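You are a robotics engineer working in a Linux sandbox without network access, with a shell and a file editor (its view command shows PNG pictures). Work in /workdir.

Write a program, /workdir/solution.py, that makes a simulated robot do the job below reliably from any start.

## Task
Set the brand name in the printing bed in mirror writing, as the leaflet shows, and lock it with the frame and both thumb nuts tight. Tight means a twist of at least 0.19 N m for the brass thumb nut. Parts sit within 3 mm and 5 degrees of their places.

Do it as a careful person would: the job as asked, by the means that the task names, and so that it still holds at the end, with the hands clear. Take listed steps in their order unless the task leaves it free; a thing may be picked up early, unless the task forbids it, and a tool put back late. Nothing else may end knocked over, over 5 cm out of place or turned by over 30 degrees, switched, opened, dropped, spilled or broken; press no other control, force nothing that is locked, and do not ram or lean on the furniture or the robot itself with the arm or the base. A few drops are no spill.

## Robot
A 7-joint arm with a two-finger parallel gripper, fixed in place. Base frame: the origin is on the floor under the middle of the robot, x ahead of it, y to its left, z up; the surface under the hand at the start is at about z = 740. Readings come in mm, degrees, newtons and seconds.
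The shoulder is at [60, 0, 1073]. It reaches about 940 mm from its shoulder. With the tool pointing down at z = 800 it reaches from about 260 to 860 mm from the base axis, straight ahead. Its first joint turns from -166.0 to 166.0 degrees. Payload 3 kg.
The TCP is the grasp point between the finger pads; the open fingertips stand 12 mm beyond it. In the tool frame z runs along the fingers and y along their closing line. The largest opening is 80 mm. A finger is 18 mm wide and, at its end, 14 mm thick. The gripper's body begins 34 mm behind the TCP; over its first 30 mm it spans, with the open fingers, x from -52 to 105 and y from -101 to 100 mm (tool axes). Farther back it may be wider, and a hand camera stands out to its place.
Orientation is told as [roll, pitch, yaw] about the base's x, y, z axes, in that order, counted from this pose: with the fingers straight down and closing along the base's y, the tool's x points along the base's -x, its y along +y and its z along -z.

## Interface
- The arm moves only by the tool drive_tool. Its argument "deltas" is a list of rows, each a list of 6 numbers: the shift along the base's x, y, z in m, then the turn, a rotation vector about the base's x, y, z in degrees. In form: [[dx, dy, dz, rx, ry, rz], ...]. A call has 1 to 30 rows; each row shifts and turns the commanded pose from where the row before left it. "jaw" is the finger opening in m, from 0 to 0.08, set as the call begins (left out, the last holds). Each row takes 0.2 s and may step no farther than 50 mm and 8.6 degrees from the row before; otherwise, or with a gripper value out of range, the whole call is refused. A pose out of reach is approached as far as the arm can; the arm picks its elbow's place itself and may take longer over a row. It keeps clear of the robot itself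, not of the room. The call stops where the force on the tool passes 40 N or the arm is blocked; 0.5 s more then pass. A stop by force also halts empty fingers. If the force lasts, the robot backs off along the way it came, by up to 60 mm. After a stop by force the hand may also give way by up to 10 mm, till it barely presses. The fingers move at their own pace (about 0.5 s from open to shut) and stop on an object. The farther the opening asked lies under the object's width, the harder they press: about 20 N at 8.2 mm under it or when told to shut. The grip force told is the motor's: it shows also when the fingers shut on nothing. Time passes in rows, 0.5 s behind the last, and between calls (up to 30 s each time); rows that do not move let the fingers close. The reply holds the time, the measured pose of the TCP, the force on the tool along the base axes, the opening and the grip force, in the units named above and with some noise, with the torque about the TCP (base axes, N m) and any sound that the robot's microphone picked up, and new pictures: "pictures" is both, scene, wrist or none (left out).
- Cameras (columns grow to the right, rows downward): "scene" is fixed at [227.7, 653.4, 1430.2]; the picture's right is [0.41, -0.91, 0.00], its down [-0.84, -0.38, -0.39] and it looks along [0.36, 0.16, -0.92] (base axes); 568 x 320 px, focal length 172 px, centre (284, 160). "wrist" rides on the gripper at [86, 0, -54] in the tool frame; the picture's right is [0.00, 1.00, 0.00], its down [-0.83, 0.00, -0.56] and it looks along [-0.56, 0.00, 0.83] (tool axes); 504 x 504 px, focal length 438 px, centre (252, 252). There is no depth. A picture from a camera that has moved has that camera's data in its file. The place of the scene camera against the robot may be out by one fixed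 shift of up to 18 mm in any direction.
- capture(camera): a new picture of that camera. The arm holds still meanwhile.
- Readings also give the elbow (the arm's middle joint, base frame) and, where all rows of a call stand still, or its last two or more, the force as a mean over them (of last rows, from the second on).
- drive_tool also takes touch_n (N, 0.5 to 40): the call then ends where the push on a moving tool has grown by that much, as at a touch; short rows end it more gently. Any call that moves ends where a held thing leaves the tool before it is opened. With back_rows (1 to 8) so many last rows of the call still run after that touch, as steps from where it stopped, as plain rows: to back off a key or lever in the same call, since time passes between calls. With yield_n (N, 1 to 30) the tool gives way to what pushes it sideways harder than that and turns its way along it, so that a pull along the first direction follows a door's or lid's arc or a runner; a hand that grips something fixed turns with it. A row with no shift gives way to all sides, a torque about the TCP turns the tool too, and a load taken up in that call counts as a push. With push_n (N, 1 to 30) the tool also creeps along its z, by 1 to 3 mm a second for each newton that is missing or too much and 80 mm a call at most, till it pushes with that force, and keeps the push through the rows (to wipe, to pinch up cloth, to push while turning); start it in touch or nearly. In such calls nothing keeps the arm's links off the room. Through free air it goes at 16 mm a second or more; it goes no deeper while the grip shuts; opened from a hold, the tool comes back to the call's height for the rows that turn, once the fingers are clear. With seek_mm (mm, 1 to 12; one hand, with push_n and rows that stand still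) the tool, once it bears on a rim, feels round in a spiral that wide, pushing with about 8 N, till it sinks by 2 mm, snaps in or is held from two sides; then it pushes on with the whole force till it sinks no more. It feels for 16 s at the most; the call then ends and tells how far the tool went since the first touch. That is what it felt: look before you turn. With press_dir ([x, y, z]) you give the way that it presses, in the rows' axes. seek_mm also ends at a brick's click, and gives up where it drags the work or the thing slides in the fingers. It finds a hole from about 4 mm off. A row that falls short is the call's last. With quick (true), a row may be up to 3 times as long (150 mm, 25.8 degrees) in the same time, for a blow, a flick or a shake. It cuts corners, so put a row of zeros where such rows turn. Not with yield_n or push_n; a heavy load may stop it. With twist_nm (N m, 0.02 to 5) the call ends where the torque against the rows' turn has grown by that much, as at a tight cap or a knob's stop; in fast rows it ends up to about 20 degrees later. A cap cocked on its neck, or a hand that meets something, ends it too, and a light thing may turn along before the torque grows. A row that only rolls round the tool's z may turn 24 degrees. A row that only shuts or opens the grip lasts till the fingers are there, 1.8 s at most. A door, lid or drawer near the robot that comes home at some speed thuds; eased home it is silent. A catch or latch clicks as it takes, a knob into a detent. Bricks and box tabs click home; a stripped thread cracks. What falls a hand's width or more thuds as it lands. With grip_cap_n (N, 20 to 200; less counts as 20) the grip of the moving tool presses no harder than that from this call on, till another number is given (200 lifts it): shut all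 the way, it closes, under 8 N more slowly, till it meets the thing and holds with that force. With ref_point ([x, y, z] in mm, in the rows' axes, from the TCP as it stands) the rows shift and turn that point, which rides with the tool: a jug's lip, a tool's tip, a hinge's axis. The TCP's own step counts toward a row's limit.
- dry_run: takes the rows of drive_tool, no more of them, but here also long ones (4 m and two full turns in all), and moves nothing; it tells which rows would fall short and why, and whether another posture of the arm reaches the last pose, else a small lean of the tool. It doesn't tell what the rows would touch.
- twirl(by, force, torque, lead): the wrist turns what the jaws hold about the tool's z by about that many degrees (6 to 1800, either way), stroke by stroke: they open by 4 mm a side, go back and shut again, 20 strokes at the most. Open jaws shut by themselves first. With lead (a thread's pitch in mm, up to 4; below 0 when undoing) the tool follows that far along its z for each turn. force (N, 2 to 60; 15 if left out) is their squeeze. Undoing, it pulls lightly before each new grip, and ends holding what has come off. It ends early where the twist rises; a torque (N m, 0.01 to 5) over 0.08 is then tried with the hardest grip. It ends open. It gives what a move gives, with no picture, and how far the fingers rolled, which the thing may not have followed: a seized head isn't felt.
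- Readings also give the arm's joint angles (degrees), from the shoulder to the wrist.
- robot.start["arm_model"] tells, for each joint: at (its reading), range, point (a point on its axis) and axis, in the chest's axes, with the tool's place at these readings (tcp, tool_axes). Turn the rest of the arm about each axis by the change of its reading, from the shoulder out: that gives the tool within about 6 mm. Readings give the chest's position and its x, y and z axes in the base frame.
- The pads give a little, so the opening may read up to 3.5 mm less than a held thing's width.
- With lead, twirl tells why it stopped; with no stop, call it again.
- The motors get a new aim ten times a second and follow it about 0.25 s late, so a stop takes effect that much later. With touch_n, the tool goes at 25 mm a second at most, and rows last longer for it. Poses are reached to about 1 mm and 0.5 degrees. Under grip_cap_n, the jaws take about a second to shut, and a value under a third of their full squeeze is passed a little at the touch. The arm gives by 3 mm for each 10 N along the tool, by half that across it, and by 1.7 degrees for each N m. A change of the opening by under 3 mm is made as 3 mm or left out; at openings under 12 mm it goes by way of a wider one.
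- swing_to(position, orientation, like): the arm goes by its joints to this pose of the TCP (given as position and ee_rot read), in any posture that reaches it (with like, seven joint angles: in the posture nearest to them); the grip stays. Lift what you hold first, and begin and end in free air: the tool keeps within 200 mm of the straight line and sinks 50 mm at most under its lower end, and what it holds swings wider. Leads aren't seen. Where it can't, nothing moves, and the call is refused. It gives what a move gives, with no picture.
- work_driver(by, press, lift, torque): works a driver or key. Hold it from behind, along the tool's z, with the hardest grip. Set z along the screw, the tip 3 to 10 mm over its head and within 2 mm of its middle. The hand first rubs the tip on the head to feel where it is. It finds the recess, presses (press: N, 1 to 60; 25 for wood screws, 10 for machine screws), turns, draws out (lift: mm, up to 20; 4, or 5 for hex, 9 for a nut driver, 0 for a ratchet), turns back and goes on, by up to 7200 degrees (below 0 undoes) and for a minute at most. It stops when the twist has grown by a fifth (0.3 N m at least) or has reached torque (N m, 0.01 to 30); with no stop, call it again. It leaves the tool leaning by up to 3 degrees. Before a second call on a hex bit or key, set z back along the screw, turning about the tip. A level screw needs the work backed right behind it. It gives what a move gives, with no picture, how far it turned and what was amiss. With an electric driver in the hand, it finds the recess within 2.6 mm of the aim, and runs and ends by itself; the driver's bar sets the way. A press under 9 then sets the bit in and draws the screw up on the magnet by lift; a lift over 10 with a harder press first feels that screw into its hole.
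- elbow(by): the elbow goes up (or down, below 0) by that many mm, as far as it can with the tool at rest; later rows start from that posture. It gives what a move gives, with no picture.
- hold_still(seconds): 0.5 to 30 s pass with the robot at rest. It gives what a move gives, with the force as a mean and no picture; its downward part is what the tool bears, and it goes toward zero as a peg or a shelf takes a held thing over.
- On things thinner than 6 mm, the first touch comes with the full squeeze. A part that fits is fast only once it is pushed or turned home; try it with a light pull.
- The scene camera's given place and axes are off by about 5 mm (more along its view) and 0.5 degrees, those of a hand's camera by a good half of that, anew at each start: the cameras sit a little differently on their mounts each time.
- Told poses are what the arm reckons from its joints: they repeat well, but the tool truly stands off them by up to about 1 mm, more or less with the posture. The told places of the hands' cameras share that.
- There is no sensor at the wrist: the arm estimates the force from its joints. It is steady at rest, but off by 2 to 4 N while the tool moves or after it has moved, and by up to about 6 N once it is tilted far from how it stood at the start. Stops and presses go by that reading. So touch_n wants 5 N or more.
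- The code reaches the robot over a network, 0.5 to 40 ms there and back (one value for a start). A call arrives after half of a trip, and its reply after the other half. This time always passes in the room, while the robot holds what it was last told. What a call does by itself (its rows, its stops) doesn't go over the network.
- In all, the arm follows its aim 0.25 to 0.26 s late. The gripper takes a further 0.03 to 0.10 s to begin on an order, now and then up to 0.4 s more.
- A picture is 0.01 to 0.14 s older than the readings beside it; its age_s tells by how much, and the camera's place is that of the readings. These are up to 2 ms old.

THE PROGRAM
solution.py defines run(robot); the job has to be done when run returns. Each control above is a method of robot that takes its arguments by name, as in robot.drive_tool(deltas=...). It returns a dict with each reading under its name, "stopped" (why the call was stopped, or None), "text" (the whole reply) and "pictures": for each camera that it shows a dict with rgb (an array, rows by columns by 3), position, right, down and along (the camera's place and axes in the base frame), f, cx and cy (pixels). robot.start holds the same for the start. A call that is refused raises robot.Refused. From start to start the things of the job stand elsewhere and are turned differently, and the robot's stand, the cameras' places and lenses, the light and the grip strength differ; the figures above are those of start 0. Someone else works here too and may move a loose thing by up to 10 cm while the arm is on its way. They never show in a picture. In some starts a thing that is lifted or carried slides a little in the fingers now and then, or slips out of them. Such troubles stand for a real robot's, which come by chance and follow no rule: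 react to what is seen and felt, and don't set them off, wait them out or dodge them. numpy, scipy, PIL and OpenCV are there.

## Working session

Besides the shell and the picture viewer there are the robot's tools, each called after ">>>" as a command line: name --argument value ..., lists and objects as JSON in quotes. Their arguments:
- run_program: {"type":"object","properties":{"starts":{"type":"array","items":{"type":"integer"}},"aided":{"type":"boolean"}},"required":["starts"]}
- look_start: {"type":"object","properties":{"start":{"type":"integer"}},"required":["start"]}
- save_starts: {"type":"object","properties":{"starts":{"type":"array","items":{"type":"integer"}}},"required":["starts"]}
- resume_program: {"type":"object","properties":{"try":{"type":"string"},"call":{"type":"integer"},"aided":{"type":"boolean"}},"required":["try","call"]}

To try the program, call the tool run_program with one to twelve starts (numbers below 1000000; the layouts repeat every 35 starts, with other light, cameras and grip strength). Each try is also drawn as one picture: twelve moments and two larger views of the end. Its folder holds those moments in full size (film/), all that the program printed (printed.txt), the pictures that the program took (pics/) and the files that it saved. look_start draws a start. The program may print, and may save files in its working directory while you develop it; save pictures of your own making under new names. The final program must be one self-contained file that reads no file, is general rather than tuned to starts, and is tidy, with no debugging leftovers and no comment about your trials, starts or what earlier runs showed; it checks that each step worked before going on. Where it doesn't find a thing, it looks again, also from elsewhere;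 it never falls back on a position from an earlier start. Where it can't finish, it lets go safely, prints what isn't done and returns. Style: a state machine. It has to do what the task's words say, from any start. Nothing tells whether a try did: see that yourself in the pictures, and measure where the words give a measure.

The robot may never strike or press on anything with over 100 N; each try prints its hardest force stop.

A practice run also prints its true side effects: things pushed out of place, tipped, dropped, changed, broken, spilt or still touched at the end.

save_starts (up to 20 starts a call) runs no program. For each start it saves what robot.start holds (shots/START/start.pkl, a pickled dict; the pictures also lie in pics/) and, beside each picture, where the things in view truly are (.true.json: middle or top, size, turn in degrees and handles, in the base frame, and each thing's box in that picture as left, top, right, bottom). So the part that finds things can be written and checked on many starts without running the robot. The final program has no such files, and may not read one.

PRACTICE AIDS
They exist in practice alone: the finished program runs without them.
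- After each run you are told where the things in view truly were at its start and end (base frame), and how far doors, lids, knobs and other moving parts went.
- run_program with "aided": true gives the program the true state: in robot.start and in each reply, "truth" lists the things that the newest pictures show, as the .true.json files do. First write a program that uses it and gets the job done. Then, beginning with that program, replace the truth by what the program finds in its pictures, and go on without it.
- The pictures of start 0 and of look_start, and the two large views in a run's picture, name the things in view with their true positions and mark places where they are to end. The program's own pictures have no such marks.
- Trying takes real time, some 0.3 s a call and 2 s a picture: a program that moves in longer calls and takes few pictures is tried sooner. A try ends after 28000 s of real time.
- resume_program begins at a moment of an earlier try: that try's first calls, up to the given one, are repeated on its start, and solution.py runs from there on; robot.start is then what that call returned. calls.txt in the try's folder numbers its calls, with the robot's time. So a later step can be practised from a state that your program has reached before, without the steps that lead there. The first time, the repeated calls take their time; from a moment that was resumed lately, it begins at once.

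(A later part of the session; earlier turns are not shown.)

```bash
cd /workdir && wc -l src/*.py && cat build.sh && cat src/p1_shapes.py
```

```text
  292 src/p1_shapes.py
  209 src/p2_vision.py
  264 src/p3_find.py
  146 src/p4_arm.py
  326 src/p5_scene.py
  489 src/p6_job.py
 1726 total
#!/bin/bash
cd /workdir; cat src/p*.py > main.py
if [ "$1" = clean ]; then cp main.py solution.py; else cat main.py dbg/log.py ${1:+dbg/$1.py} > solution.py; fi
python3 -m py_compile solution.py
"""Sets the brand name in the printing bed in mirror writing and locks it with frame and nuts.

Lengths are in mm, angles in degrees, and a pose is a 4 x 4 matrix in the base frame.

The hand frame lies in the TCP. Its z points from the fingers up to the wrist, its y along the
closing line and its x away from the wrist camera. The frame of a part lies in the middle of its
underside. The bed's y points away from its yellow strip, and a letter's y to the letter's head.
"""
import enum
import itertools
from collections import Counter, namedtuple

import cv2
import numpy as np
from numpy.linalg import inv, norm
from scipy.spatial.transform import Rotation


# ---------------------------------------------------------------------------------------------
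# Geometry
# ---------------------------------------------------------------------------------------------

def pose(x=0.0, y=0.0, z=0.0, yaw=0.0, pitch=0.0, roll=0.0):
    matrix = np.eye(4)
    matrix[:3, :3] = Rotation.from_euler("xyz", [roll, pitch, yaw], degrees=True).as_matrix()
    matrix[:3, 3] = x, y, z
    return matrix


def nudge(step):
    """The pose of a small shift (three numbers) and turn (three more)."""
    matrix = np.eye(4)
    matrix[:3, :3] = Rotation.from_rotvec(step[3:6], degrees=True).as_matrix()
    matrix[:3, 3] = step[:3]
    return matrix


def apply(matrix, points):
    return np.asarray(points, float) @ matrix[:3, :3].T + matrix[:3, 3]


def raised(matrix, by):
    return pose(z=by) @ matrix


def wrap(angle):
    return (angle + 180.0) % 360.0 - 180.0


def yaw_of(matrix):
    return np.degrees(np.arctan2(matrix[1, 0], matrix[0, 0]))


def tilt_of(matrix):
    return np.degrees(np.arccos(np.clip(matrix[2, 2], -1.0, 1.0)))


def turn_between(first, second):
    return Rotation.from_matrix(second[:3, :3] @ first[:3, :3].T).as_rotvec(degrees=True)


def step_between(first, second):
    """The nudge that takes the first pose to the second, in the first one's axes."""
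    change = inv(first) @ second
    return np.r_[change[:3, 3], turn_between(np.eye(4), change)]


def apart(first, second):
    """The level distance between two poses."""
    return norm(first[:2, 3] - second[:2, 3])


def rectangle(half_x, half_y, x=0.0, y=0.0):
    return [(x - half_x, y - half_y), (x + half_x, y - half_y),
            (x + half_x, y + half_y), (x - half_x, y + half_y)]


def arc(x, y, radius, first, last, count):
    angles = np.radians(np.linspace(first, last, count))
    return list(zip(x + radius * np.cos(angles), y + radius * np.sin(angles)))


def circle(radius, x=0.0, count=24):
    return arc(x, 0.0, radius, 0, 360, count + 1)[:-1]


def mirrored(right_half):
    return right_half + [(-x, y) for x, y in reversed(right_half) if x]


def box(half_x, half_y, bottom, top, x=0.0, y=0.0):
    return np.array([(x - half_x, y - half_y, bottom), (x + half_x, y + half_y, top)])


def corners(boxes):
    return np.array([corner for low_high in boxes for corner in itertools.product(*low_high.T)])


def hidden_by(boxes, points, eye):
    """Which points the boxes hide from the eye."""
    hidden = np.zeros(len(points), bool)
    rays = eye - points + 1e-9
    for low, high in boxes:
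        ends = np.stack([low + 0.1 - points, high - 0.1 - points]) / rays
        enter, leave = ends.min(0).max(1), ends.max(0).min(1)
        hidden |= (enter < leave) & (leave > 0)
    return hidden


# ---------------------------------------------------------------------------------------------
# The parts of the kit
# ---------------------------------------------------------------------------------------------

BRAND = "MARLICOT"              # in the leaflet's order, from the bed's +x end on
SYMMETRIC = "IO"                # these read the same when turned half round
WIDTH = dict(M=30.0, A=25.8, R=22.9, L=20.0, I=12.6, C=21.9, O=24.4, T=21.0)
FOOT_LENGTH, FOOT_TOP = 44.0, 10.5
BODY_LENGTH, BODY_TOP, GLYPH_TOP = 36.0, 29.2, 32.0

BED_LENGTH, BED_WIDTH, BED_UNDERSIDE, BED_TOP = 304.0, 72.0, 2.5, 22.0
POCKET_LENGTH, POCKET_WIDTH, POCKET_FLOOR = 182.4, 45.6, 12.0
STRIP_LENGTH, STRIP_WIDTH = 80.0, 6.0
STUD_X, STUD_TOP, THREAD_PITCH = 130.0, 38.0, 1.0

FRAME_LENGTH, FRAME_WIDTH, FRAME_THICKNESS = 292.0, 56.0, 5.0
WINDOW_LENGTH, WINDOW_WIDTH, HOLE_RADIUS = 184.4, 38.6, 3.7
FRAME_SEAT = POCKET_FLOOR + FOOT_TOP

NUT_RADIUS, NUT_BORE, NUT_COLLAR, NUT_HEIGHT = 12.5, 3.2, 3.4, 14.0
COLLAR_RADIUS = 8.0
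NUT_SEAT = FRAME_SEAT + FRAME_THICKNESS
NUT_START = STUD_TOP - 5.2      # a nut slips this far down its stud before the thread takes

LEAFLET_WIDTH, LEAFLET_LENGTH, LEAFLET_LEAN, LEAFLET_DEPTH = 420.0, 301.0, 30.0, 195.0

# The mirrored letters as seen from above; outlines run anticlockwise and holes clockwise.
GLYPHS = dict(
    M=[mirrored([(0.85, -10.4), (8.5, 4.4), (8.5, -14), (13.05, -14), (13.05, 14), (8.25, 14),
                 (0, -1.9)])],
    A=[mirrored([(4.7, -8.3), (6.3, -14), (10.9, -14), (3.7, 14)]),
       [(0, 9.6), (3.55, -3.7), (-3.55, -3.7)]],
    R=[[(4.85, -14), (9.5, -14), (9.5, 14)] + arc(-0.9, 5.5, 8.55, 90, 250, 9)
       + [(-9.3, -14), (-4.3, -14), (1.4, -3.05), (4.85, -3.05)],
       [(4.85, 9.4), (4.85, 1.6)] + arc(-0.9, 5.5, 3.9, 270, 90, 7)],
    L=[[(-8, -14), (8, -14), (8, 14), (3.4, 14), (3.4, -9.4), (-8, -9.4)]],
    I=[rectangle(2.3, 14)],
    C=[arc(-0.15, -4.9, 9.05, -164, 0, 10) + arc(-0.15, 4.9, 9.05, 0, 164, 10)
       + arc(-0.15, 4.9, 4.4, 164, 0, 8) + arc(-0.15, -4.9, 4.4, 0, -164, 8)],
    O=[arc(0, 3.8, 10.2, 0, 180, 11) + arc(0, -3.8, 10.2, 180, 360, 11),
       arc(0, -3.8, 5.6, 360, 180, 9) + arc(0, 3.8, 5.6, 180, 0, 9)],
    T=[mirrored([(2.3, -14), (2.3, 9.4), (8.5, 9.4), (8.5, 14)])],
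)

# The step in colour that is met on crossing an edge outward.
ANY = np.zeros(3)
BRIGHTER = np.array([1.0, 1.0, 1.0]) / np.sqrt(3)
LESS_RED = np.array([-1.0, 2.0, -1.0]) / np.sqrt(6)
LESS_YELLOW = np.array([-1.0, -1.0, 2.0]) / np.sqrt(6)
LESS_WARM = np.array([-1.0, 0.0, 1.0]) / np.sqrt(2)


class Prism:
    """An upright prism, told by the edges that a camera sees of it.

    The colour steps are those of its top edge where the wall under it is hidden (rim) or seen
    (crease), of the lower edge of a seen wall (base) and of its upright outline (side). An edge
    with the step None is not used.
    """

    def __init__(self, outline, bottom, top, spacing, rim=None, crease=None, base=None, side=None):
        self.outline = np.array(outline, float)
        self.bottom, self.top, self.spacing = bottom, top, spacing
        self.rim, self.crease, self.base, self.side = rim, crease, base, side
        runs = np.roll(self.outline, -1, 0) - self.outline
        lengths = norm(runs, axis=1)
        self.normals = np.c_[runs[:, 1], -runs[:, 0]] / lengths[:, None]
        counts = np.maximum(1, (lengths / spacing).astype(int))
        self.wall = np.repeat(np.arange(len(runs)), counts)
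        shares = np.concatenate([(np.arange(count) + 0.5) / count for count in counts])
        self.points = self.outline[self.wall] + runs[self.wall] * shares[:, None]

    def edges(self, eye):
        """Rows of point, direction and colour step; outward is to the direction's right."""
        offset = ((eye[:2] - self.outline) * self.normals).sum(1)
        normals = self.normals[self.wall]
        directions = np.c_[-normals[:, 1], normals[:, 0], np.zeros(len(normals))]
        seen = offset[self.wall] > 0
        reach = norm(np.c_[self.points, np.full(len(seen), self.top)] - eye, axis=1)
        plain = offset[self.wall] * (self.top - self.bottom) / reach ** 2 > 0.006
        rows = [np.empty((0, 9))]
        for step, chosen, z in ((self.rim, ~seen, self.top), (self.crease, plain, self.top),
                                (self.base, seen if self.crease is None else plain, self.bottom)):
            if step is not None:
                rows.append(np.c_[self.points, np.full(len(seen), z), directions,
                                  np.tile(step, (len(seen), 1))][chosen])
        if self.side is not None:
            heights = np.arange(self.bottom + 1.0, self.top - 0.5, self.spacing)
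            for corner, before, after in zip(self.outline, np.roll(offset, 1) > 0, offset > 0):
                if before != after:
                    rows.append([[*corner, z, 0, 0, 1 if before else -1, *self.side]
                                 for z in heights])
        return np.vstack(rows)


class Shape:
    """Prisms that give a thing's edges, boxes that give its bulk, and boxes that hide edges.

    Its solids are the corners of the convex pieces that make up its silhouette.
    """

    def __init__(self, prisms, boxes, screens=(), solids=None, glyph=()):
        self.prisms, self.boxes, self.screens, self.glyph = prisms, boxes, screens, glyph
        self.solids = solids or [corners([part]) for part in boxes]
        self.outline = np.vstack([np.empty((0, 3)), *self.solids, *glyph])

    def edges(self, eye):
        rows = np.vstack([prism.edges(eye) for prism in self.prisms])
        return rows[~hidden_by(self.screens, rows[:, :3], eye)]

    def behind(self, screens):
        """The same shape with further boxes that may hide its edges."""
        return Shape(self.prisms, self.boxes, [*self.screens, *screens])


def extruded(outline, *levels):
    return np.array([(x, y, z) for z in levels for x, y in outline])


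def glyph_prisms(letter):
    return [Prism(loop, BODY_TOP, GLYPH_TOP, 0.7, rim=LESS_RED, base=LESS_RED)
            for loop in GLYPHS[letter]]


def block_shape(letter):
    half = WIDTH[letter] / 2
    wood = dict(spacing=1.0, rim=LESS_WARM, side=LESS_WARM)
    foot, body = box(half, FOOT_LENGTH / 2, 0, FOOT_TOP), box(half, BODY_LENGTH / 2, 0, BODY_TOP)
    return Shape([Prism(rectangle(half, FOOT_LENGTH / 2), 0, FOOT_TOP, base=LESS_WARM, **wood),
                  Prism(rectangle(half, BODY_LENGTH / 2), FOOT_TOP, BODY_TOP, **wood),
                  *glyph_prisms(letter)],
                 [foot, box(half, BODY_LENGTH / 2, 0, GLYPH_TOP)], [foot, body],
                 [corners([foot]), corners([body])],
                 [extruded(loop, z) for z in (BODY_TOP, GLYPH_TOP) for loop in GLYPHS[letter]])


def bed_shape():
    half_x, half_y = BED_LENGTH / 2, BED_WIDTH / 2
    pocket = rectangle(POCKET_LENGTH / 2, POCKET_WIDTH / 2)[::-1]
    strip = rectangle(STRIP_LENGTH / 2, STRIP_WIDTH / 2, y=STRIP_WIDTH / 2 - half_y)
    rail = (BED_WIDTH - POCKET_WIDTH) / 4
    end = (BED_LENGTH - POCKET_LENGTH) / 4
    walls = [box(half_x, rail, 0, BED_TOP, y=side * (half_y - rail)) for side in (-1, 1)]
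    walls += [box(end, half_y, 0, BED_TOP, x=side * (half_x - end)) for side in (-1, 1)]
    studs = [box(4, 4, 0, STUD_TOP, x=side * STUD_X) for side in (-1, 1)]
    return Shape([Prism(rectangle(half_x, half_y), BED_UNDERSIDE, BED_TOP, 2.5,
                        rim=BRIGHTER, crease=-BRIGHTER),
                  Prism(pocket, POCKET_FLOOR, BED_TOP, 2.5, crease=-BRIGHTER, base=BRIGHTER),
                  Prism(strip, BED_TOP, BED_TOP, 1.5, rim=LESS_YELLOW, base=LESS_YELLOW)],
                 [box(half_x, half_y, 0, POCKET_FLOOR), *walls, *studs], walls)


def frame_shape():
    half_x, half_y = FRAME_LENGTH / 2, FRAME_WIDTH / 2
    window = rectangle(WINDOW_LENGTH / 2, WINDOW_WIDTH / 2)[::-1]
    holes = [circle(HOLE_RADIUS, side * STUD_X, 16)[::-1] for side in (-1, 1)]
    return Shape([Prism(loop, 0, FRAME_THICKNESS, 2.0, rim=ANY, crease=ANY, base=ANY)
                  for loop in (rectangle(half_x, half_y), window)]
                 + [Prism(loop, 0, FRAME_THICKNESS, 0.7, rim=-BRIGHTER) for loop in holes],
                 [box(half_x, half_y, 0, FRAME_THICKNESS)])


def leaflet_shape():
    """The printed sheet, in a frame whose y runs up the sheet from its lower edge."""
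    sheet = rectangle(LEAFLET_WIDTH / 2, LEAFLET_LENGTH / 2, y=LEAFLET_LENGTH / 2)
    return Shape([Prism(sheet, 0, 0, 5.0, rim=-BRIGHTER, base=-BRIGHTER)],
                 [box(LEAFLET_WIDTH / 2, LEAFLET_LENGTH / 2, -3, 0, y=LEAFLET_LENGTH / 2)])


NUTS = ("first nut", "second nut")
BED, LEAFLET = bed_shape(), leaflet_shape()
NUT = Shape([Prism(circle(NUT_RADIUS, count=36), NUT_COLLAR, NUT_HEIGHT, 1.0,
                   rim=LESS_YELLOW, crease=ANY, base=LESS_YELLOW),
             Prism(circle(NUT_BORE, count=16)[::-1], 0, NUT_HEIGHT - 0.5, 0.5,
                   rim=-BRIGHTER, crease=-BRIGHTER)],
            [box(NUT_RADIUS, NUT_RADIUS, 0, NUT_HEIGHT)],
            solids=[extruded(circle(NUT_RADIUS, count=12), NUT_COLLAR, NUT_HEIGHT),
                    extruded(circle(COLLAR_RADIUS, count=12), 0, NUT_COLLAR)])
SHAPES = {**{letter: block_shape(letter) for letter in BRAND}, "frame": frame_shape(),
          **{nut: NUT for nut in NUTS}}
FACES = {letter: Shape(glyph_prisms(letter), []) for letter in BRAND}
```

```bash
cd /workdir && cat src/p2_vision.py
```

```text
# ---------------------------------------------------------------------------------------------
# Pictures and fitting shapes to them
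# ---------------------------------------------------------------------------------------------

FINGER_TIP, FINGER_HALF_WIDTH, FINGER_THICKNESS = 12.0, 9.0, 14.0

Fit = namedtuple("Fit", "pose matched shown")   # shares of the edges: matched, and in view


def hand_pose(reading):
    return pose(*reading["position"], *reading["ee_rot"][::-1])


def finger_boxes(opening, margin=0.0):
    """Each finger as its slim end and two steps of its thicker root."""
    steps = ((FINGER_THICKNESS, -FINGER_TIP, 8.0), (20.0, 8.0, 20.0), (27.0, 20.0, 34.0))
    return [box(FINGER_HALF_WIDTH + margin, thickness / 2 + margin, bottom, top,
                y=side * (opening + thickness) / 2)
            for side in (-1, 1) for thickness, bottom, top in steps]


class Camera:
    """The wrist camera; its mount is its pose in the hand frame."""

    def __init__(self, reading):
        picture = reading["pictures"]["wrist"]
        eye = np.eye(4)
        axes = np.array([picture["right"], picture["down"], picture["along"]], float).T
        eye[:3, :3] = Rotation.from_matrix(axes).as_matrix()
        eye[:3, 3] = picture["position"]
        self.told_mount = self.mount = inv(hand_pose(reading)) @ eye
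        self.focal = picture["f"]
        self.centre = np.array([picture["cx"], picture["cy"]]) - 0.5

    def project(self, points):
        return self.focal * points[..., :2] / np.maximum(points[..., 2:], 1.0) + self.centre


class View:
    """A wrist picture with the hand's pose, and which of its pixels the hand leaves open."""

    def __init__(self, reading, camera, held_corners=None):
        self.camera = camera
        self.hand = hand_pose(reading)
        self.rgb = cv2.GaussianBlur(reading["pictures"]["wrist"]["rgb"].astype(np.float32),
                                    (0, 0), 0.7)
        self.whole = np.zeros(self.rgb.shape[:2], np.uint8)
        self.whole[3:-3, 3:-3] = 1
        self.open = self.whole.copy()
        for finger in finger_boxes(reading["grip_width"], margin=2.0):
            self.cover(self.open, corners([finger + [[0, 0, -2], [0, 0, 0]]]))
        if held_corners is not None:
            self.cover(self.open, held_corners)

    def cover(self, mask, points_in_hand):
        pixels = self.camera.project(apply(inv(self.camera.mount), points_in_hand))
        cv2.fillConvexPoly(mask, cv2.convexHull(np.round(pixels).astype(np.int32)), 0)

    def cover_thing(self, mask, shape, place, margin):
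        for part in shape.boxes:
            self.cover(mask, apply(inv(self.hand) @ place, corners([part + [[-margin], [margin]]])))

    @property
    def eye(self):
        return self.hand @ self.camera.mount

    def project(self, points):
        return self.camera.project(apply(inv(self.eye), points))

    def cast(self, pixels, z):
        """Where the rays of these pixels meet the level z."""
        flat = (np.asarray(pixels, float) - self.camera.centre) / self.camera.focal
        rays = np.concatenate([flat, np.ones_like(flat[..., :1])], -1) @ self.eye[:3, :3].T
        return self.eye[:3, 3] + rays * (z - self.eye[2, 3]) / np.minimum(rays[..., 2:], -0.05)

    def shows(self, points):
        return sample(self.open, self.project(points), cv2.INTER_NEAREST) > 0


def sample(image, pixels, how=cv2.INTER_LINEAR):
    """The image's values at these pixels; zero outside of it."""
    flat = np.asarray(pixels, np.float32).reshape(-1, 2)
    padded = np.zeros((len(flat) // 1024 + 1, 1024, 2), np.float32)
    padded.reshape(-1, 2)[:len(flat)] = np.clip(flat, -10, 10000)
    values = cv2.remap(image, padded, None, how).reshape(-1, *image.shape[2:])
    return values[:len(flat)].reshape(np.shape(pixels)[:-1] + image.shape[2:])


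def projected_edges(view, shape, in_camera, mask):
    """The shape's edges that are in view: points, pixels, outward normals and colour steps."""
    rows = shape.edges(inv(in_camera)[:3, 3])
    pixels = view.camera.project(apply(in_camera, rows[:, :3]))
    ahead = view.camera.project(apply(in_camera, rows[:, :3] + 0.1 * rows[:, 3:6])) - pixels
    normals = np.c_[-ahead[:, 1], ahead[:, 0]] / (norm(ahead, axis=1)[:, None] + 1e-9)
    shown = sample(mask, pixels, cv2.INTER_NEAREST) > 0
    return (rows[shown, :3], pixels[shown], normals[shown], rows[shown, 6:],
            shown.sum() / max(len(rows), 1))


def edge_strengths(view, pixels, normals, steps, offsets):
    """How plainly the picture shows each edge's colour step at these offsets along its normal."""
    along = np.c_[-normals[:, 1], normals[:, 0]]
    line = pixels[:, None] + offsets[None, :, None] * normals[:, None]
    change = sum(side * sample(view.rgb, line + (0.6 * side * normals + k * along)[:, None])
                 for side in (-1, 1) for k in (-1.2, 0, 1.2)) / 3.6
    return np.where(steps.any(1)[:, None], (change * steps[:, None]).sum(-1), norm(change, axis=-1))


def match_edges(view, shape, in_camera, radius, mask):
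    """Seeks each edge point within the radius: points, found pixels, normals, and the counts."""
    points, pixels, normals, steps, shown = projected_edges(view, shape, in_camera, mask)
    offsets = np.arange(-radius - 0.5, radius + 0.75, 0.5)
    strength = edge_strengths(view, pixels, normals, steps, offsets)
    before, here, after = strength[:, :-2], strength[:, 1:-1], strength[:, 2:]
    merit = np.where((here >= before) & (here > after) & (here > 2.5), np.sqrt(np.abs(here)), 0)
    best = np.argmax(merit * np.exp(-(offsets[1:-1] / radius) ** 2), 1)
    each = np.arange(len(best)), best
    found = merit[each] > 0
    bend = np.minimum(before[each] - 2 * here[each] + after[each], -1e-6)
    offset = offsets[1:-1][best] + 0.25 * (before[each] - after[each]) / bend
    targets = pixels + normals * offset[:, None]
    return points[found], targets[found], normals[found], len(points), shown


def align(views, shape, placing, spread, radii, held=False, start=None):
    """Adjusts the numbers that placing(numbers, view) turns into the shape's pose in the camera.

    spread is how far each number may be expected from zero. Gives the numbers, the share of the
    edges in view that the pictures bear out, and the largest share of edges in any view.
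    """
    spread = np.asarray(spread, float)
    numbers = np.zeros(len(spread)) if start is None else np.array(start, float)
    free = np.flatnonzero(spread)

    def misses(values):
        return np.concatenate([
            ((view.camera.project(apply(placing(values, view), points)) - targets) * normals).sum(1)
            for view, (points, targets, normals, _, _) in zip(views, matches)])

    for radius in radii:
        matches = [match_edges(view, shape, placing(numbers, view), radius,
                               view.whole if held else view.open) for view in views]
        miss = misses(numbers)
        slopes = np.array([(misses(numbers + 0.01 * unit) - miss) / 0.01
                           for unit in np.eye(len(spread))[free]]).T
        step = np.zeros(len(free))
        for scale in (radius / 2, radius / 3, radius / 4, radius / 5, radius / 5):
            weights = 0.3 / (1 + ((miss + slopes @ step) / scale) ** 2)
            step = -np.linalg.solve(
                slopes.T @ (slopes * weights[:, None]) + np.diag(spread[free] ** -2),
                slopes.T @ (weights * miss) + numbers[free] / spread[free] ** 2)
        numbers[free] += step
    sought = sum(match[3] for match in matches)
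    matched = (np.abs(misses(numbers)) < 1.0).sum() / max(sought, 1)
    return numbers, matched, max(match[4] for match in matches)


def fit(views, shape, guess, spread, radii=(8, 5, 3, 2, 2)):
    """Refines a thing's pose; spread is the doubt about its shift and turn, in its own axes."""
    numbers, matched, shown = align(
        views, shape, lambda step, view: inv(view.eye) @ guess @ nudge(step), spread, radii)
    return Fit(guess @ nudge(numbers), matched, shown)


def fit_held(view, shape, guess, spread):
    """Refines the pose of a held thing; the pose and the spread are in the hand frame."""
    numbers, matched, shown = align(
        [view], shape, lambda step, _: inv(view.camera.mount) @ nudge(step) @ guess, spread,
        (16, 10, 6, 4, 2, 2), held=True)
    return Fit(nudge(numbers) @ guess, matched, shown)


def calibrate(views, bed, height_spread):
    """Refines the camera's mount together with the bed's pose, from views of several sides."""
    camera = views[0].camera
    start = np.r_[np.zeros(6), step_between(camera.told_mount, camera.mount)]

    def placing(numbers, view):
        return inv(view.hand @ camera.told_mount @ nudge(numbers[6:])) @ bed @ nudge(numbers[:6])

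    spread = (6, 6, height_spread, 0, 0, 2, 3, 3, 5, 0.3, 0.3, 0.3)
    numbers, matched, shown = align(views, BED, placing, spread, (12, 8, 5, 3, 2, 2), start=start)
    camera.mount = camera.told_mount @ nudge(numbers[6:])
    return Fit(bed @ nudge(numbers[:6]), matched, shown)


def edge_score(views, shape, guess, slack):
    """How well the pictures show the shape's edges within slack pixels of a rough pose."""
    scores = [[0.0] * 20]
    for view in views:
        _, pixels, normals, steps, _ = projected_edges(view, shape, inv(view.eye) @ guess, view.open)
        strength = edge_strengths(view, pixels, normals, steps, np.arange(-slack, slack + 0.5))
        scores.append(np.clip(strength.max(1) / 10.0, 0, 1))
    return np.concatenate(scores).mean()


def blobs(mask, least):
    """The pixels of each connected patch of the mask that has at least so many."""
    count, labels, stats, _ = cv2.connectedComponentsWithStats(mask.astype(np.uint8))
    return [np.argwhere(labels == k)[:, ::-1] for k in range(1, count) if stats[k, 4] >= least]


def whole_blobs(mask, view, least):
    """Those blobs that are cut off neither by the picture's border nor by the hand."""
    inner = cv2.erode(view.open, np.ones((3, 3)))
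    return [pixels for pixels in blobs(mask & (view.open > 0), least)
            if inner[pixels[:, 1], pixels[:, 0]].all()]
```

```bash
cd /workdir && cat src/p3_find.py
```

```text
# ---------------------------------------------------------------------------------------------
# Finding things
# ---------------------------------------------------------------------------------------------

def find_bed(view, table, shape):
    """The bed, found by its yellow strip, or None."""
    red, green, blue = view.rgb.transpose(2, 0, 1)
    yellow = (green - blue > 0.35 * green + 15) & (green > 0.75 * red) & (green < 1.15 * red)
    fits = []
    for pixels in blobs(yellow & (view.open > 0), 60):
        points = view.cast(pixels, table + BED_TOP)[:, :2].astype(np.float32)
        (x, y), sides, angle = cv2.minAreaRect(points)
        if abs(max(sides) - STRIP_LENGTH) > 15 or min(sides) > 25:
            continue
        for turn in (0, 180):
            strip = pose(x, y, table, angle + turn + (90 if sides[0] < sides[1] else 0))
            guess = strip @ pose(y=BED_WIDTH / 2 + min(sides) / 2 - STRIP_WIDTH)
            fits.append(fit([view], shape, guess, (8, 8, 4, 0, 0, 3), (12, 8, 5, 3, 2, 2)))
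    fits = [found for found in fits if found.matched > 0.6 and found.shown > 0.5]
    return max(fits, key=lambda found: found.matched).pose if fits else None


def find_leaflet(view, bed):
    """The leaflet's sheet, which leans back somewhere behind the bed, or None."""
    def sheet(x, y, yaw):
        return bed @ pose(x, y, 4.0, yaw, roll=90.0 - LEAFLET_LEAN)

    def score(place):
        return edge_score([view], LEAFLET, sheet(*place), 4)

    rows = sorted(itertools.product([0], range(150, 360, 7), range(-20, 21, 2)), key=score)
    places = sorted(((x, y, yaw) for _, y, yaw in rows[-6:] for x in range(-180, 181, 8)),
                    key=lambda place: score((place[0], place[1] + place[0] * np.tan(
                        np.radians(place[2])), place[2])))
    fits = [fit([view], LEAFLET, sheet(x, y + x * np.tan(np.radians(yaw)), yaw),
                (10, 3, 10, 0.5, 3, 2), (10, 6, 4, 2, 2)) for x, y, yaw in places[-5:]]
    best = max(fits, key=lambda found: found.matched)
    return best.pose if best.matched > 0.55 else None


PATCH = np.stack(np.meshgrid(*[np.arange(-22.0, 23.0)] * 2), -1)


def unit_pattern(patch):
    pattern = cv2.GaussianBlur(patch.astype(np.float32), (0, 0), 1.0).ravel()
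    return (pattern - pattern.mean()) / (norm(pattern - pattern.mean()) + 1e-9)


def glyph_templates():
    """Each letter at each turn, about its centroid: (letter, yaw, centroid) and the patterns."""
    keys, patterns = [], []
    for letter, loops in GLYPHS.items():
        drawing = np.zeros((400, 400), np.uint8)
        cv2.fillPoly(drawing, [np.int32(np.array(loop) * 10 + 200) for loop in loops], 1)
        centroid = np.argwhere(drawing).mean(0)[::-1] / 10 - 20
        for yaw in range(0, 180 if letter in SYMMETRIC else 360, 6):
            points = PATCH @ pose(yaw=yaw)[:2, :2] + centroid
            keys.append((letter, yaw, centroid))
            patterns.append(unit_pattern(sample(drawing, points * 10 + 200)))
    return keys, np.array(patterns)


GLYPH_KEYS, GLYPH_PATTERNS = glyph_templates()


def find_blocks(view, table):
    """The upright letter blocks in the view, as (letter, fit)."""
    red = view.rgb @ np.float32([1, -2, 1]) > 0.2 * view.rgb.sum(-1) + 5
    face = (BODY_TOP + GLYPH_TOP) / 2
    found = []
    for pixels in whole_blobs(red, view, 50):
        points = view.cast(pixels, table + face)
        if not 22 < max(cv2.minAreaRect(points[:, :2].astype(np.float32))[1]) < 45:
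            continue
        alone = np.zeros(red.shape, np.float32)
        alone[pixels[:, 1], pixels[:, 0]] = 1
        middle = points.mean(0)
        patch = sample(alone, view.project(middle + np.dstack([PATCH, 0 * PATCH[..., 0]])))
        likeness = GLYPH_PATTERNS @ unit_pattern(patch)
        if likeness.max() > 0.7:
            letter, yaw, centroid = GLYPH_KEYS[np.argmax(likeness)]
            guess = pose(*middle[:2], table, yaw) @ pose(*-centroid)
            found.append((letter, fit([view], SHAPES[letter], guess, (3, 3, 0.3, 0, 0, 5),
                                      (5, 3, 2, 2))))
    return [(letter, best) for letter, best in found if best.matched > 0.5 and best.shown > 0.7]


def dark_holes(view, z):
    """Small dark spots on a plain ground at about this level, as (point, colour of the ground)."""
    middle = view.cast(view.camera.centre, z)
    steps = np.arange(-320.0, 321.0)
    points = middle + np.dstack([*np.meshgrid(steps, steps), np.zeros((len(steps),) * 2)])
    pixels = view.project(points).astype(np.float32)
    level = cv2.remap(view.rgb, pixels, None, cv2.INTER_LINEAR)
    radius = norm(PATCH[12:-12, 12:-12], axis=-1)
    core, ring = radius < 2.5, (radius > 6) & (radius < 9.5)
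    grey = level.mean(-1)
    depth = 1 - (cv2.filter2D(grey, -1, core / core.sum()) + 8) / (
        cv2.erode(grey, ring.astype(np.uint8)) + 8)
    ground = cv2.filter2D(level, -1, ring / ring.sum())
    peaks = (depth > 0.15) & (depth == cv2.dilate(depth, np.ones((13, 13))))
    return [(point, colour) for point, colour in zip(points[peaks], ground[peaks])
            if view.shows(point)]


def brassy(colour):
    red, green, blue = colour
    return green - blue > 0.08 * green + 10 and green > 0.6 * red


def find_nuts(view, z):
    """The nuts that lie flat on this level."""
    fits = [fit([view], NUT, pose(*point[:2], z), (3, 3, 0.3, 0, 0, 0), (5, 3, 2, 2))
            for point, colour in dark_holes(view, z + NUT_HEIGHT - 1) if brassy(colour)]
    return [found for found in fits if found.matched > 0.6 and found.shown > 0.7]


def find_frame(views, table):
    """The frame, found by its two holes; it may lie flat, askew or on something."""
    level = table + 15
    holes = []
    for point, _ in itertools.chain(*(dark_holes(view, level) for view in views)):
        if all(norm(point - other) > 4 for other in holes):
            holes.append(point)
    guesses = []
    for first, second in itertools.combinations(holes, 2):
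        if abs(norm(second - first) - 2 * STUD_X) < 15:
            yaw = np.degrees(np.arctan2(*(second - first)[1::-1]))
            guesses += [pose(*(first + second) / 2, yaw, 0, roll) @ pose(z=-FRAME_THICKNESS)
                        for roll in (-30, -15, 0, 15, 30)]
    guesses.sort(key=lambda guess: -edge_score(views, SHAPES["frame"], guess, 5))
    fits = [fit(views, SHAPES["frame"], guess, (8, 8, 10, 12, 4, 3), (10, 8, 6, 4, 3, 2, 2))
            for guess in guesses[:5]]
    return max(fits, key=lambda found: found.matched, default=None)


# The kinds of colour, and what a pixel of each kind counts in the four zones of a silhouette:
# outside, in a ring round it, on its body and on its glyph.
OTHER, WOOD, RED, BRASS, HIDDEN = range(5)
BLOCK_MERITS = [(0, 0, -2, -2), (0, -1, 2, -2), (0, -1, -1, 4), (0, 0, 0, -2), (0, 0, 0, 0)]
NUT_MERITS = [(0, 0, -1, 0), (0, -1, 1, 0), (0, 0, -2, 0), (0, -2, 2, 0), (0, 0, 0, 0)]
QUARTER_TURNS = [nudge([0, 0, 0, *turn])
                 for turn in Rotation.create_group("O").as_rotvec(degrees=True)]


def colour_kinds(view, known):
    """The kind of each pixel's colour; warm ones that the known things account for are hidden."""
    red, green, blue = np.log(view.rgb + 10).transpose(2, 0, 1)
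    redness, yellowness = (step - np.median(step) for step in (red - green, green - blue))
    warm = (redness + yellowness > 0.35) & (redness > 0.05)
    untold = view.open.copy()
    for shape, place in known:
        if shape not in (BED, SHAPES["frame"]):
            view.cover_thing(untold, shape, place, 1.0)
    return np.select([(view.open == 0) | warm & (untold == 0), ~warm, redness > yellowness + 0.3,
                      yellowness > 0.65], [HIDDEN, OTHER, RED, BRASS], WOOD).astype(np.uint8)


class Silhouettes:
    """Finds a block or a nut that lies anyhow, by the colours that several views show."""

    def __init__(self, views, shape, known, table):
        self.views, self.shape, self.table = views, shape, table
        self.kinds = [colour_kinds(view, known) for view in views]
        self.cameras = [inv(view.eye) for view in views]
        self.merits = np.array(NUT_MERITS if shape is NUT else BLOCK_MERITS)
        self.middle = pose(z=shape.outline[:, 2].max() / 2)
        self.random = np.random.default_rng(0)

    def lumps(self, near, reach, searched):
        """The likeliest points for the part's middle near a point, but not near searched ones."""
        steps = np.arange(-reach, reach, 4.0)
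        cells = np.stack(np.meshgrid(near[0] + steps, near[1] + steps,
                                     self.table + np.arange(7.0, 65.0, 6.0)), -1).reshape(-1, 3)
        total, count = np.zeros((2, len(cells)))
        for view, kinds in zip(self.views, self.kinds):
            merit = np.float32(self.merits[:, 2:].max(1).clip(-2, 2))[kinds]
            pixels = view.project(cells)
            total += sample(cv2.GaussianBlur(merit, (0, 0), 5), pixels)
            count += sample(view.open, pixels, cv2.INTER_NEAREST)
        score = np.where(count >= 2, total / (count + 0.5), 0)
        for point in searched:
            score[norm(cells - point, axis=1) < 50] = 0
        for _ in range(6):
            if score.max() > 0.4:
                best = cells[np.argmax(score)]
                score[norm((cells - best) * (1, 1, 0.5), axis=1) < 25] = 0
                yield best

    def likeness(self, place):
        """How well the views bear out this pose of the part; about 1 at best."""
        merit, areas = 0.0, []
        cuts = np.cumsum([len(points) for points in (*self.shape.solids, *self.shape.glyph)])
        for view, camera, kinds in zip(self.views, self.cameras, self.kinds):
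            in_camera = camera @ place
            pixels = view.camera.project(apply(in_camera, self.shape.outline))
            low, high = np.int32(pixels.min(0)) - 6, np.int32(pixels.max(0)) + 8
            if low.min() < 0 or (high > kinds.shape[::-1]).any():
                continue
            *pieces, _ = np.split(np.int32((pixels - low) * 8), cuts)
            hulls = [cv2.convexHull(piece) for piece in pieces[:len(self.shape.solids)]]
            loops = pieces[len(hulls):]
            layers = [([hull], 2) for hull in hulls]
            glyph = [(loops[:len(loops) // 2], 3), (loops[len(loops) // 2:], 3)] if loops else []
            faces_eye = -in_camera[:3, 3] @ in_camera[:3, 2] > BODY_TOP
            zones = cv2.polylines(np.zeros((high - low)[::-1], np.uint8), hulls, True, 1, 9, shift=3)
            for outlines, zone in layers + glyph if faces_eye else glyph + layers:
                cv2.fillPoly(zones, outlines, zone, shift=3)
            counts = cv2.calcHist([kinds[low[1]:high[1], low[0]:high[0]], zones], [0, 1], None,
                                  [5, 4], [0, 5, 0, 4]) * (in_camera[2, 3] / 300) ** 2
            merit += (counts * self.merits).sum()
            areas.append(2 * counts[:, 2:].sum())
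        sunk = max(0.0, self.table - 0.5 - apply(place, self.shape.outline)[:, 2].min())
        return merit / sum(areas) - 0.03 * sunk if len(areas) >= 2 else -1.0

    def moved(self, place, step):
        return place @ self.middle @ step @ inv(self.middle)

    def improved(self, places, count, steps, size):
        """The best of the poses, each improved by random steps, the best first."""
        scored = []
        for place in sorted(places, key=self.likeness)[-count:]:
            best = self.likeness(place)
            for step in self.random.normal(size=(steps, 6)) * size * (1, 1, 1, 3, 3, 3):
                trial = self.moved(place, nudge(step * (self.random.random(6) < 0.5)))
                likeness = self.likeness(trial)
                if likeness > best:
                    best, place = likeness, trial
            scored.append((best, len(scored), place))
        return [place for _, _, place in sorted(scored, reverse=True)]

    def find(self, near, reach, searched=()):
        """The part's pose within reach of a point, or None."""
        found, best = None, 0.55
        for point in self.lumps(near, reach, searched):
            places = [pose(*point, yaw) @ turn @ inv(self.middle)
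                      for yaw in range(0, 90, 15) for turn in QUARTER_TURNS]
            places = self.improved(self.improved(places, 24, 30, 3.0), 4, 100, 2.0)
            places += [self.moved(places[0], turn) for turn in QUARTER_TURNS]
            place = self.improved(self.improved(places, 20, 50, 1.5), 4, 200, 0.7)[0]
            if self.likeness(place) > best:
                found, best = place, self.likeness(place)
            if best > 0.85:
                break
        return found


def clutter_votes(view, known):
    """How much each pixel speaks for an unknown thing; known holds (shape, pose) of the others."""
    told = view.open.copy()
    for shape, place in known:
        view.cover_thing(told, shape, place, 5.0)
    votes = np.float32(-0.7) * (view.open > told)
    if told.mean() > 0.25:
        shade = np.log(view.rgb + 10)
        shade -= np.median(shade[told > 0], axis=0)
        light = shade.mean(-1)
        plain = (norm(shade - light[..., None], axis=-1) < 0.15) & (light > -0.8)
        votes[plain & (told > 0)] = -100
        for pixels in whole_blobs(~plain & (told > 0), view, 20):
            votes[pixels[:, 1], pixels[:, 0]] = 1
    return votes
```

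```bash
cd /workdir && cat src/p4_arm.py
```

```text
# ---------------------------------------------------------------------------------------------
# The arm
# ---------------------------------------------------------------------------------------------

class Arm:
    """Drives the hand through poses, and keeps track of the pose that was commanded last."""

    ROWS_PER_CALL = 30

    def __init__(self, robot):
        self.robot = robot
        self.reading = robot.start
        self.aim = self.hand
        model = robot.start["arm_model"]
        joints, tcp = np.array(model["point"]), np.array(model["tcp"])
        self.shoulder = joints[1] + robot.start["chest position"]
        self.span = norm(joints[3] - joints[1]) + norm(joints[5] - joints[3])
        self.tool_length = abs((tcp - joints[5]) @ model["axis"][6])
        self.wrist_offset = np.sqrt(norm(tcp - joints[5]) ** 2 - self.tool_length ** 2)
        self.roll_middle, self.roll_range = np.mean(model["range"][6]), np.ptp(model["range"][6])

    @property
    def hand(self):
        return hand_pose(self.reading)

    @property
    def opening(self):
        return self.reading["grip_width"]

    @property
    def empty(self):
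        """Whether the fingers have shut on nothing."""
        return self.opening < 5.0

    def bearing(self, point):
        return np.degrees(np.arctan2(point[1] - self.shoulder[1], point[0] - self.shoulder[0]))

    def wrist(self, hand):
        """Where the wrist joint is at this pose, with the elbow up."""
        toward = apply(inv(hand), self.shoulder)[:2]
        return apply(hand, [*(self.wrist_offset * toward / norm(toward)), self.tool_length])

    def spare_reach(self, hand):
        """How much farther the arm could stretch at this pose."""
        return self.span - norm(self.wrist(hand) - self.shoulder)

    def spare_roll(self, hand):
        """How much farther the last joint could turn at this pose, with the elbow up."""
        x, y, _ = -apply(inv(hand), self.shoulder)
        return self.roll_range / 2 - abs(wrap(np.degrees(np.arctan2(y, x)) - self.roll_middle))

    def reaches(self, hand, spare_reach=3.0, spare_roll=12.0):
        return self.spare_reach(hand) > spare_reach and self.spare_roll(hand) > spare_roll

    def line(self, start, goal, step=40.0, turn_step=7.5):
        """Poses from start to goal, turning the way round that the last joint allows."""
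        yaws, leans = [], []
        for end in (start, goal):
            middle = self.bearing(end[:3, 3]) - self.roll_middle
            yaws.append(middle + wrap(yaw_of(end) - middle))
            leans.append(pose(yaw=-yaws[-1]) @ end)
        shift, turn, lean = goal[:3, 3] - start[:3, 3], yaws[1] - yaws[0], turn_between(*leans)
        count = int(max(norm(shift) / step, np.hypot(turn, norm(lean)) / turn_step)) + 1
        poses = []
        for share in np.arange(1, count + 1) / count:
            here = pose(yaw=yaws[0] + share * turn) @ nudge([0, 0, 0, *(share * lean)]) @ leans[0]
            here[:3, 3] = start[:3, 3] + share * shift
            poses.append(here)
        return poses

    def follow(self, poses, picture=False, **options):
        """Drives through the poses; gives whether the hand got to the last one unstopped."""
        poses = list(poses)
        if picture:
            poses += poses[-1:]
        while poses:
            batch, poses = poses[:self.ROWS_PER_CALL], poses[self.ROWS_PER_CALL:]
            way = [self.aim] + batch
            rows = [[*((second[:3, 3] - first[:3, 3]) / 1000), *turn_between(first, second)]
                    for first, second in zip(way, batch)]
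            if picture and not poses:
                options["pictures"] = "wrist"
            self.reading = self.robot.drive_tool(deltas=np.array(rows).tolist(), **options)
            miss = step_between(batch[-1], self.hand)
            if self.reading["stopped"] or norm(miss[:3]) > 4.0 or norm(miss[3:]) > 2.5:
                self.aim = self.hand
                return False
            self.aim = batch[-1]
        # The joints stick a little, so the aim is reckoned halfway to where the hand is.
        self.aim = self.aim @ nudge(miss / 2)
        return True

    def move(self, goal, step=40.0, **options):
        return self.follow(self.line(self.aim, goal, step), **options)

    def settle(self, goal, point):
        """Corrects the hand's pose until this point of the hand frame is level with its goal."""
        for _ in range(8):
            self.move(goal)
            if (norm((apply(self.hand, point) - apply(goal, point))[:2]) < 0.3
                    and abs(turn_between(self.hand, goal)[2]) < 0.3):
                break

    def feel(self, goal, force=7.0):
        """Moves slowly toward the goal; gives whether something was touched on the way."""
        return not self.move(goal, step=4.0, touch_n=force)

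    def jiggle(self, sway, force):
        """Presses down lightly while the hand sways by this much in x, y and yaw."""
        turns = np.radians(np.arange(0, 721, 45))
        middle = self.aim
        self.follow([middle @ pose(sway[0] * np.sin(turn / 2), sway[1] * np.sin(turn), 0,
                                   sway[2] * np.sin(1.5 * turn)) for turn in turns], push_n=force)
        self.aim = raised(middle, self.hand[2, 3] - middle[2, 3])

    def set_jaw(self, opening, **options):
        self.follow([self.aim], jaw=opening / 1000, **options)

    def roll(self, by):
        """Turns the hand about its own axis, which the arm does in long rows."""
        turns = np.linspace(0, by, int(abs(by) / 23) + 2)[1:]
        return self.follow([self.aim @ pose(yaw=turn) for turn in turns])

    def roll_to(self, angle):
        """Turns the last joint to this angle from the middle of its range."""
        return self.roll(self.reading["joint angles"][6] - self.roll_middle - angle)

    def stroke(self, end):
        """Screws on what the fingers hold; gives whether they slid, which its knurls betray."""
        self.move(raised(self.aim, -0.7 * THREAD_PITCH))
        self.roll_to(end)
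        openings = [self.opening]
        for _ in range(2):
            self.roll(-10)
            openings.append(self.opening)
        return np.ptp(openings) > 0.35

    def twist(self, opening):
        """Grips and screws on a little; gives the torque that goes as the fingers open again."""
        self.set_jaw(0.0)
        self.roll(-5)
        loaded = self.reading["moment"][2]
        self.set_jaw(opening)
        return loaded - self.reading["moment"][2]
```

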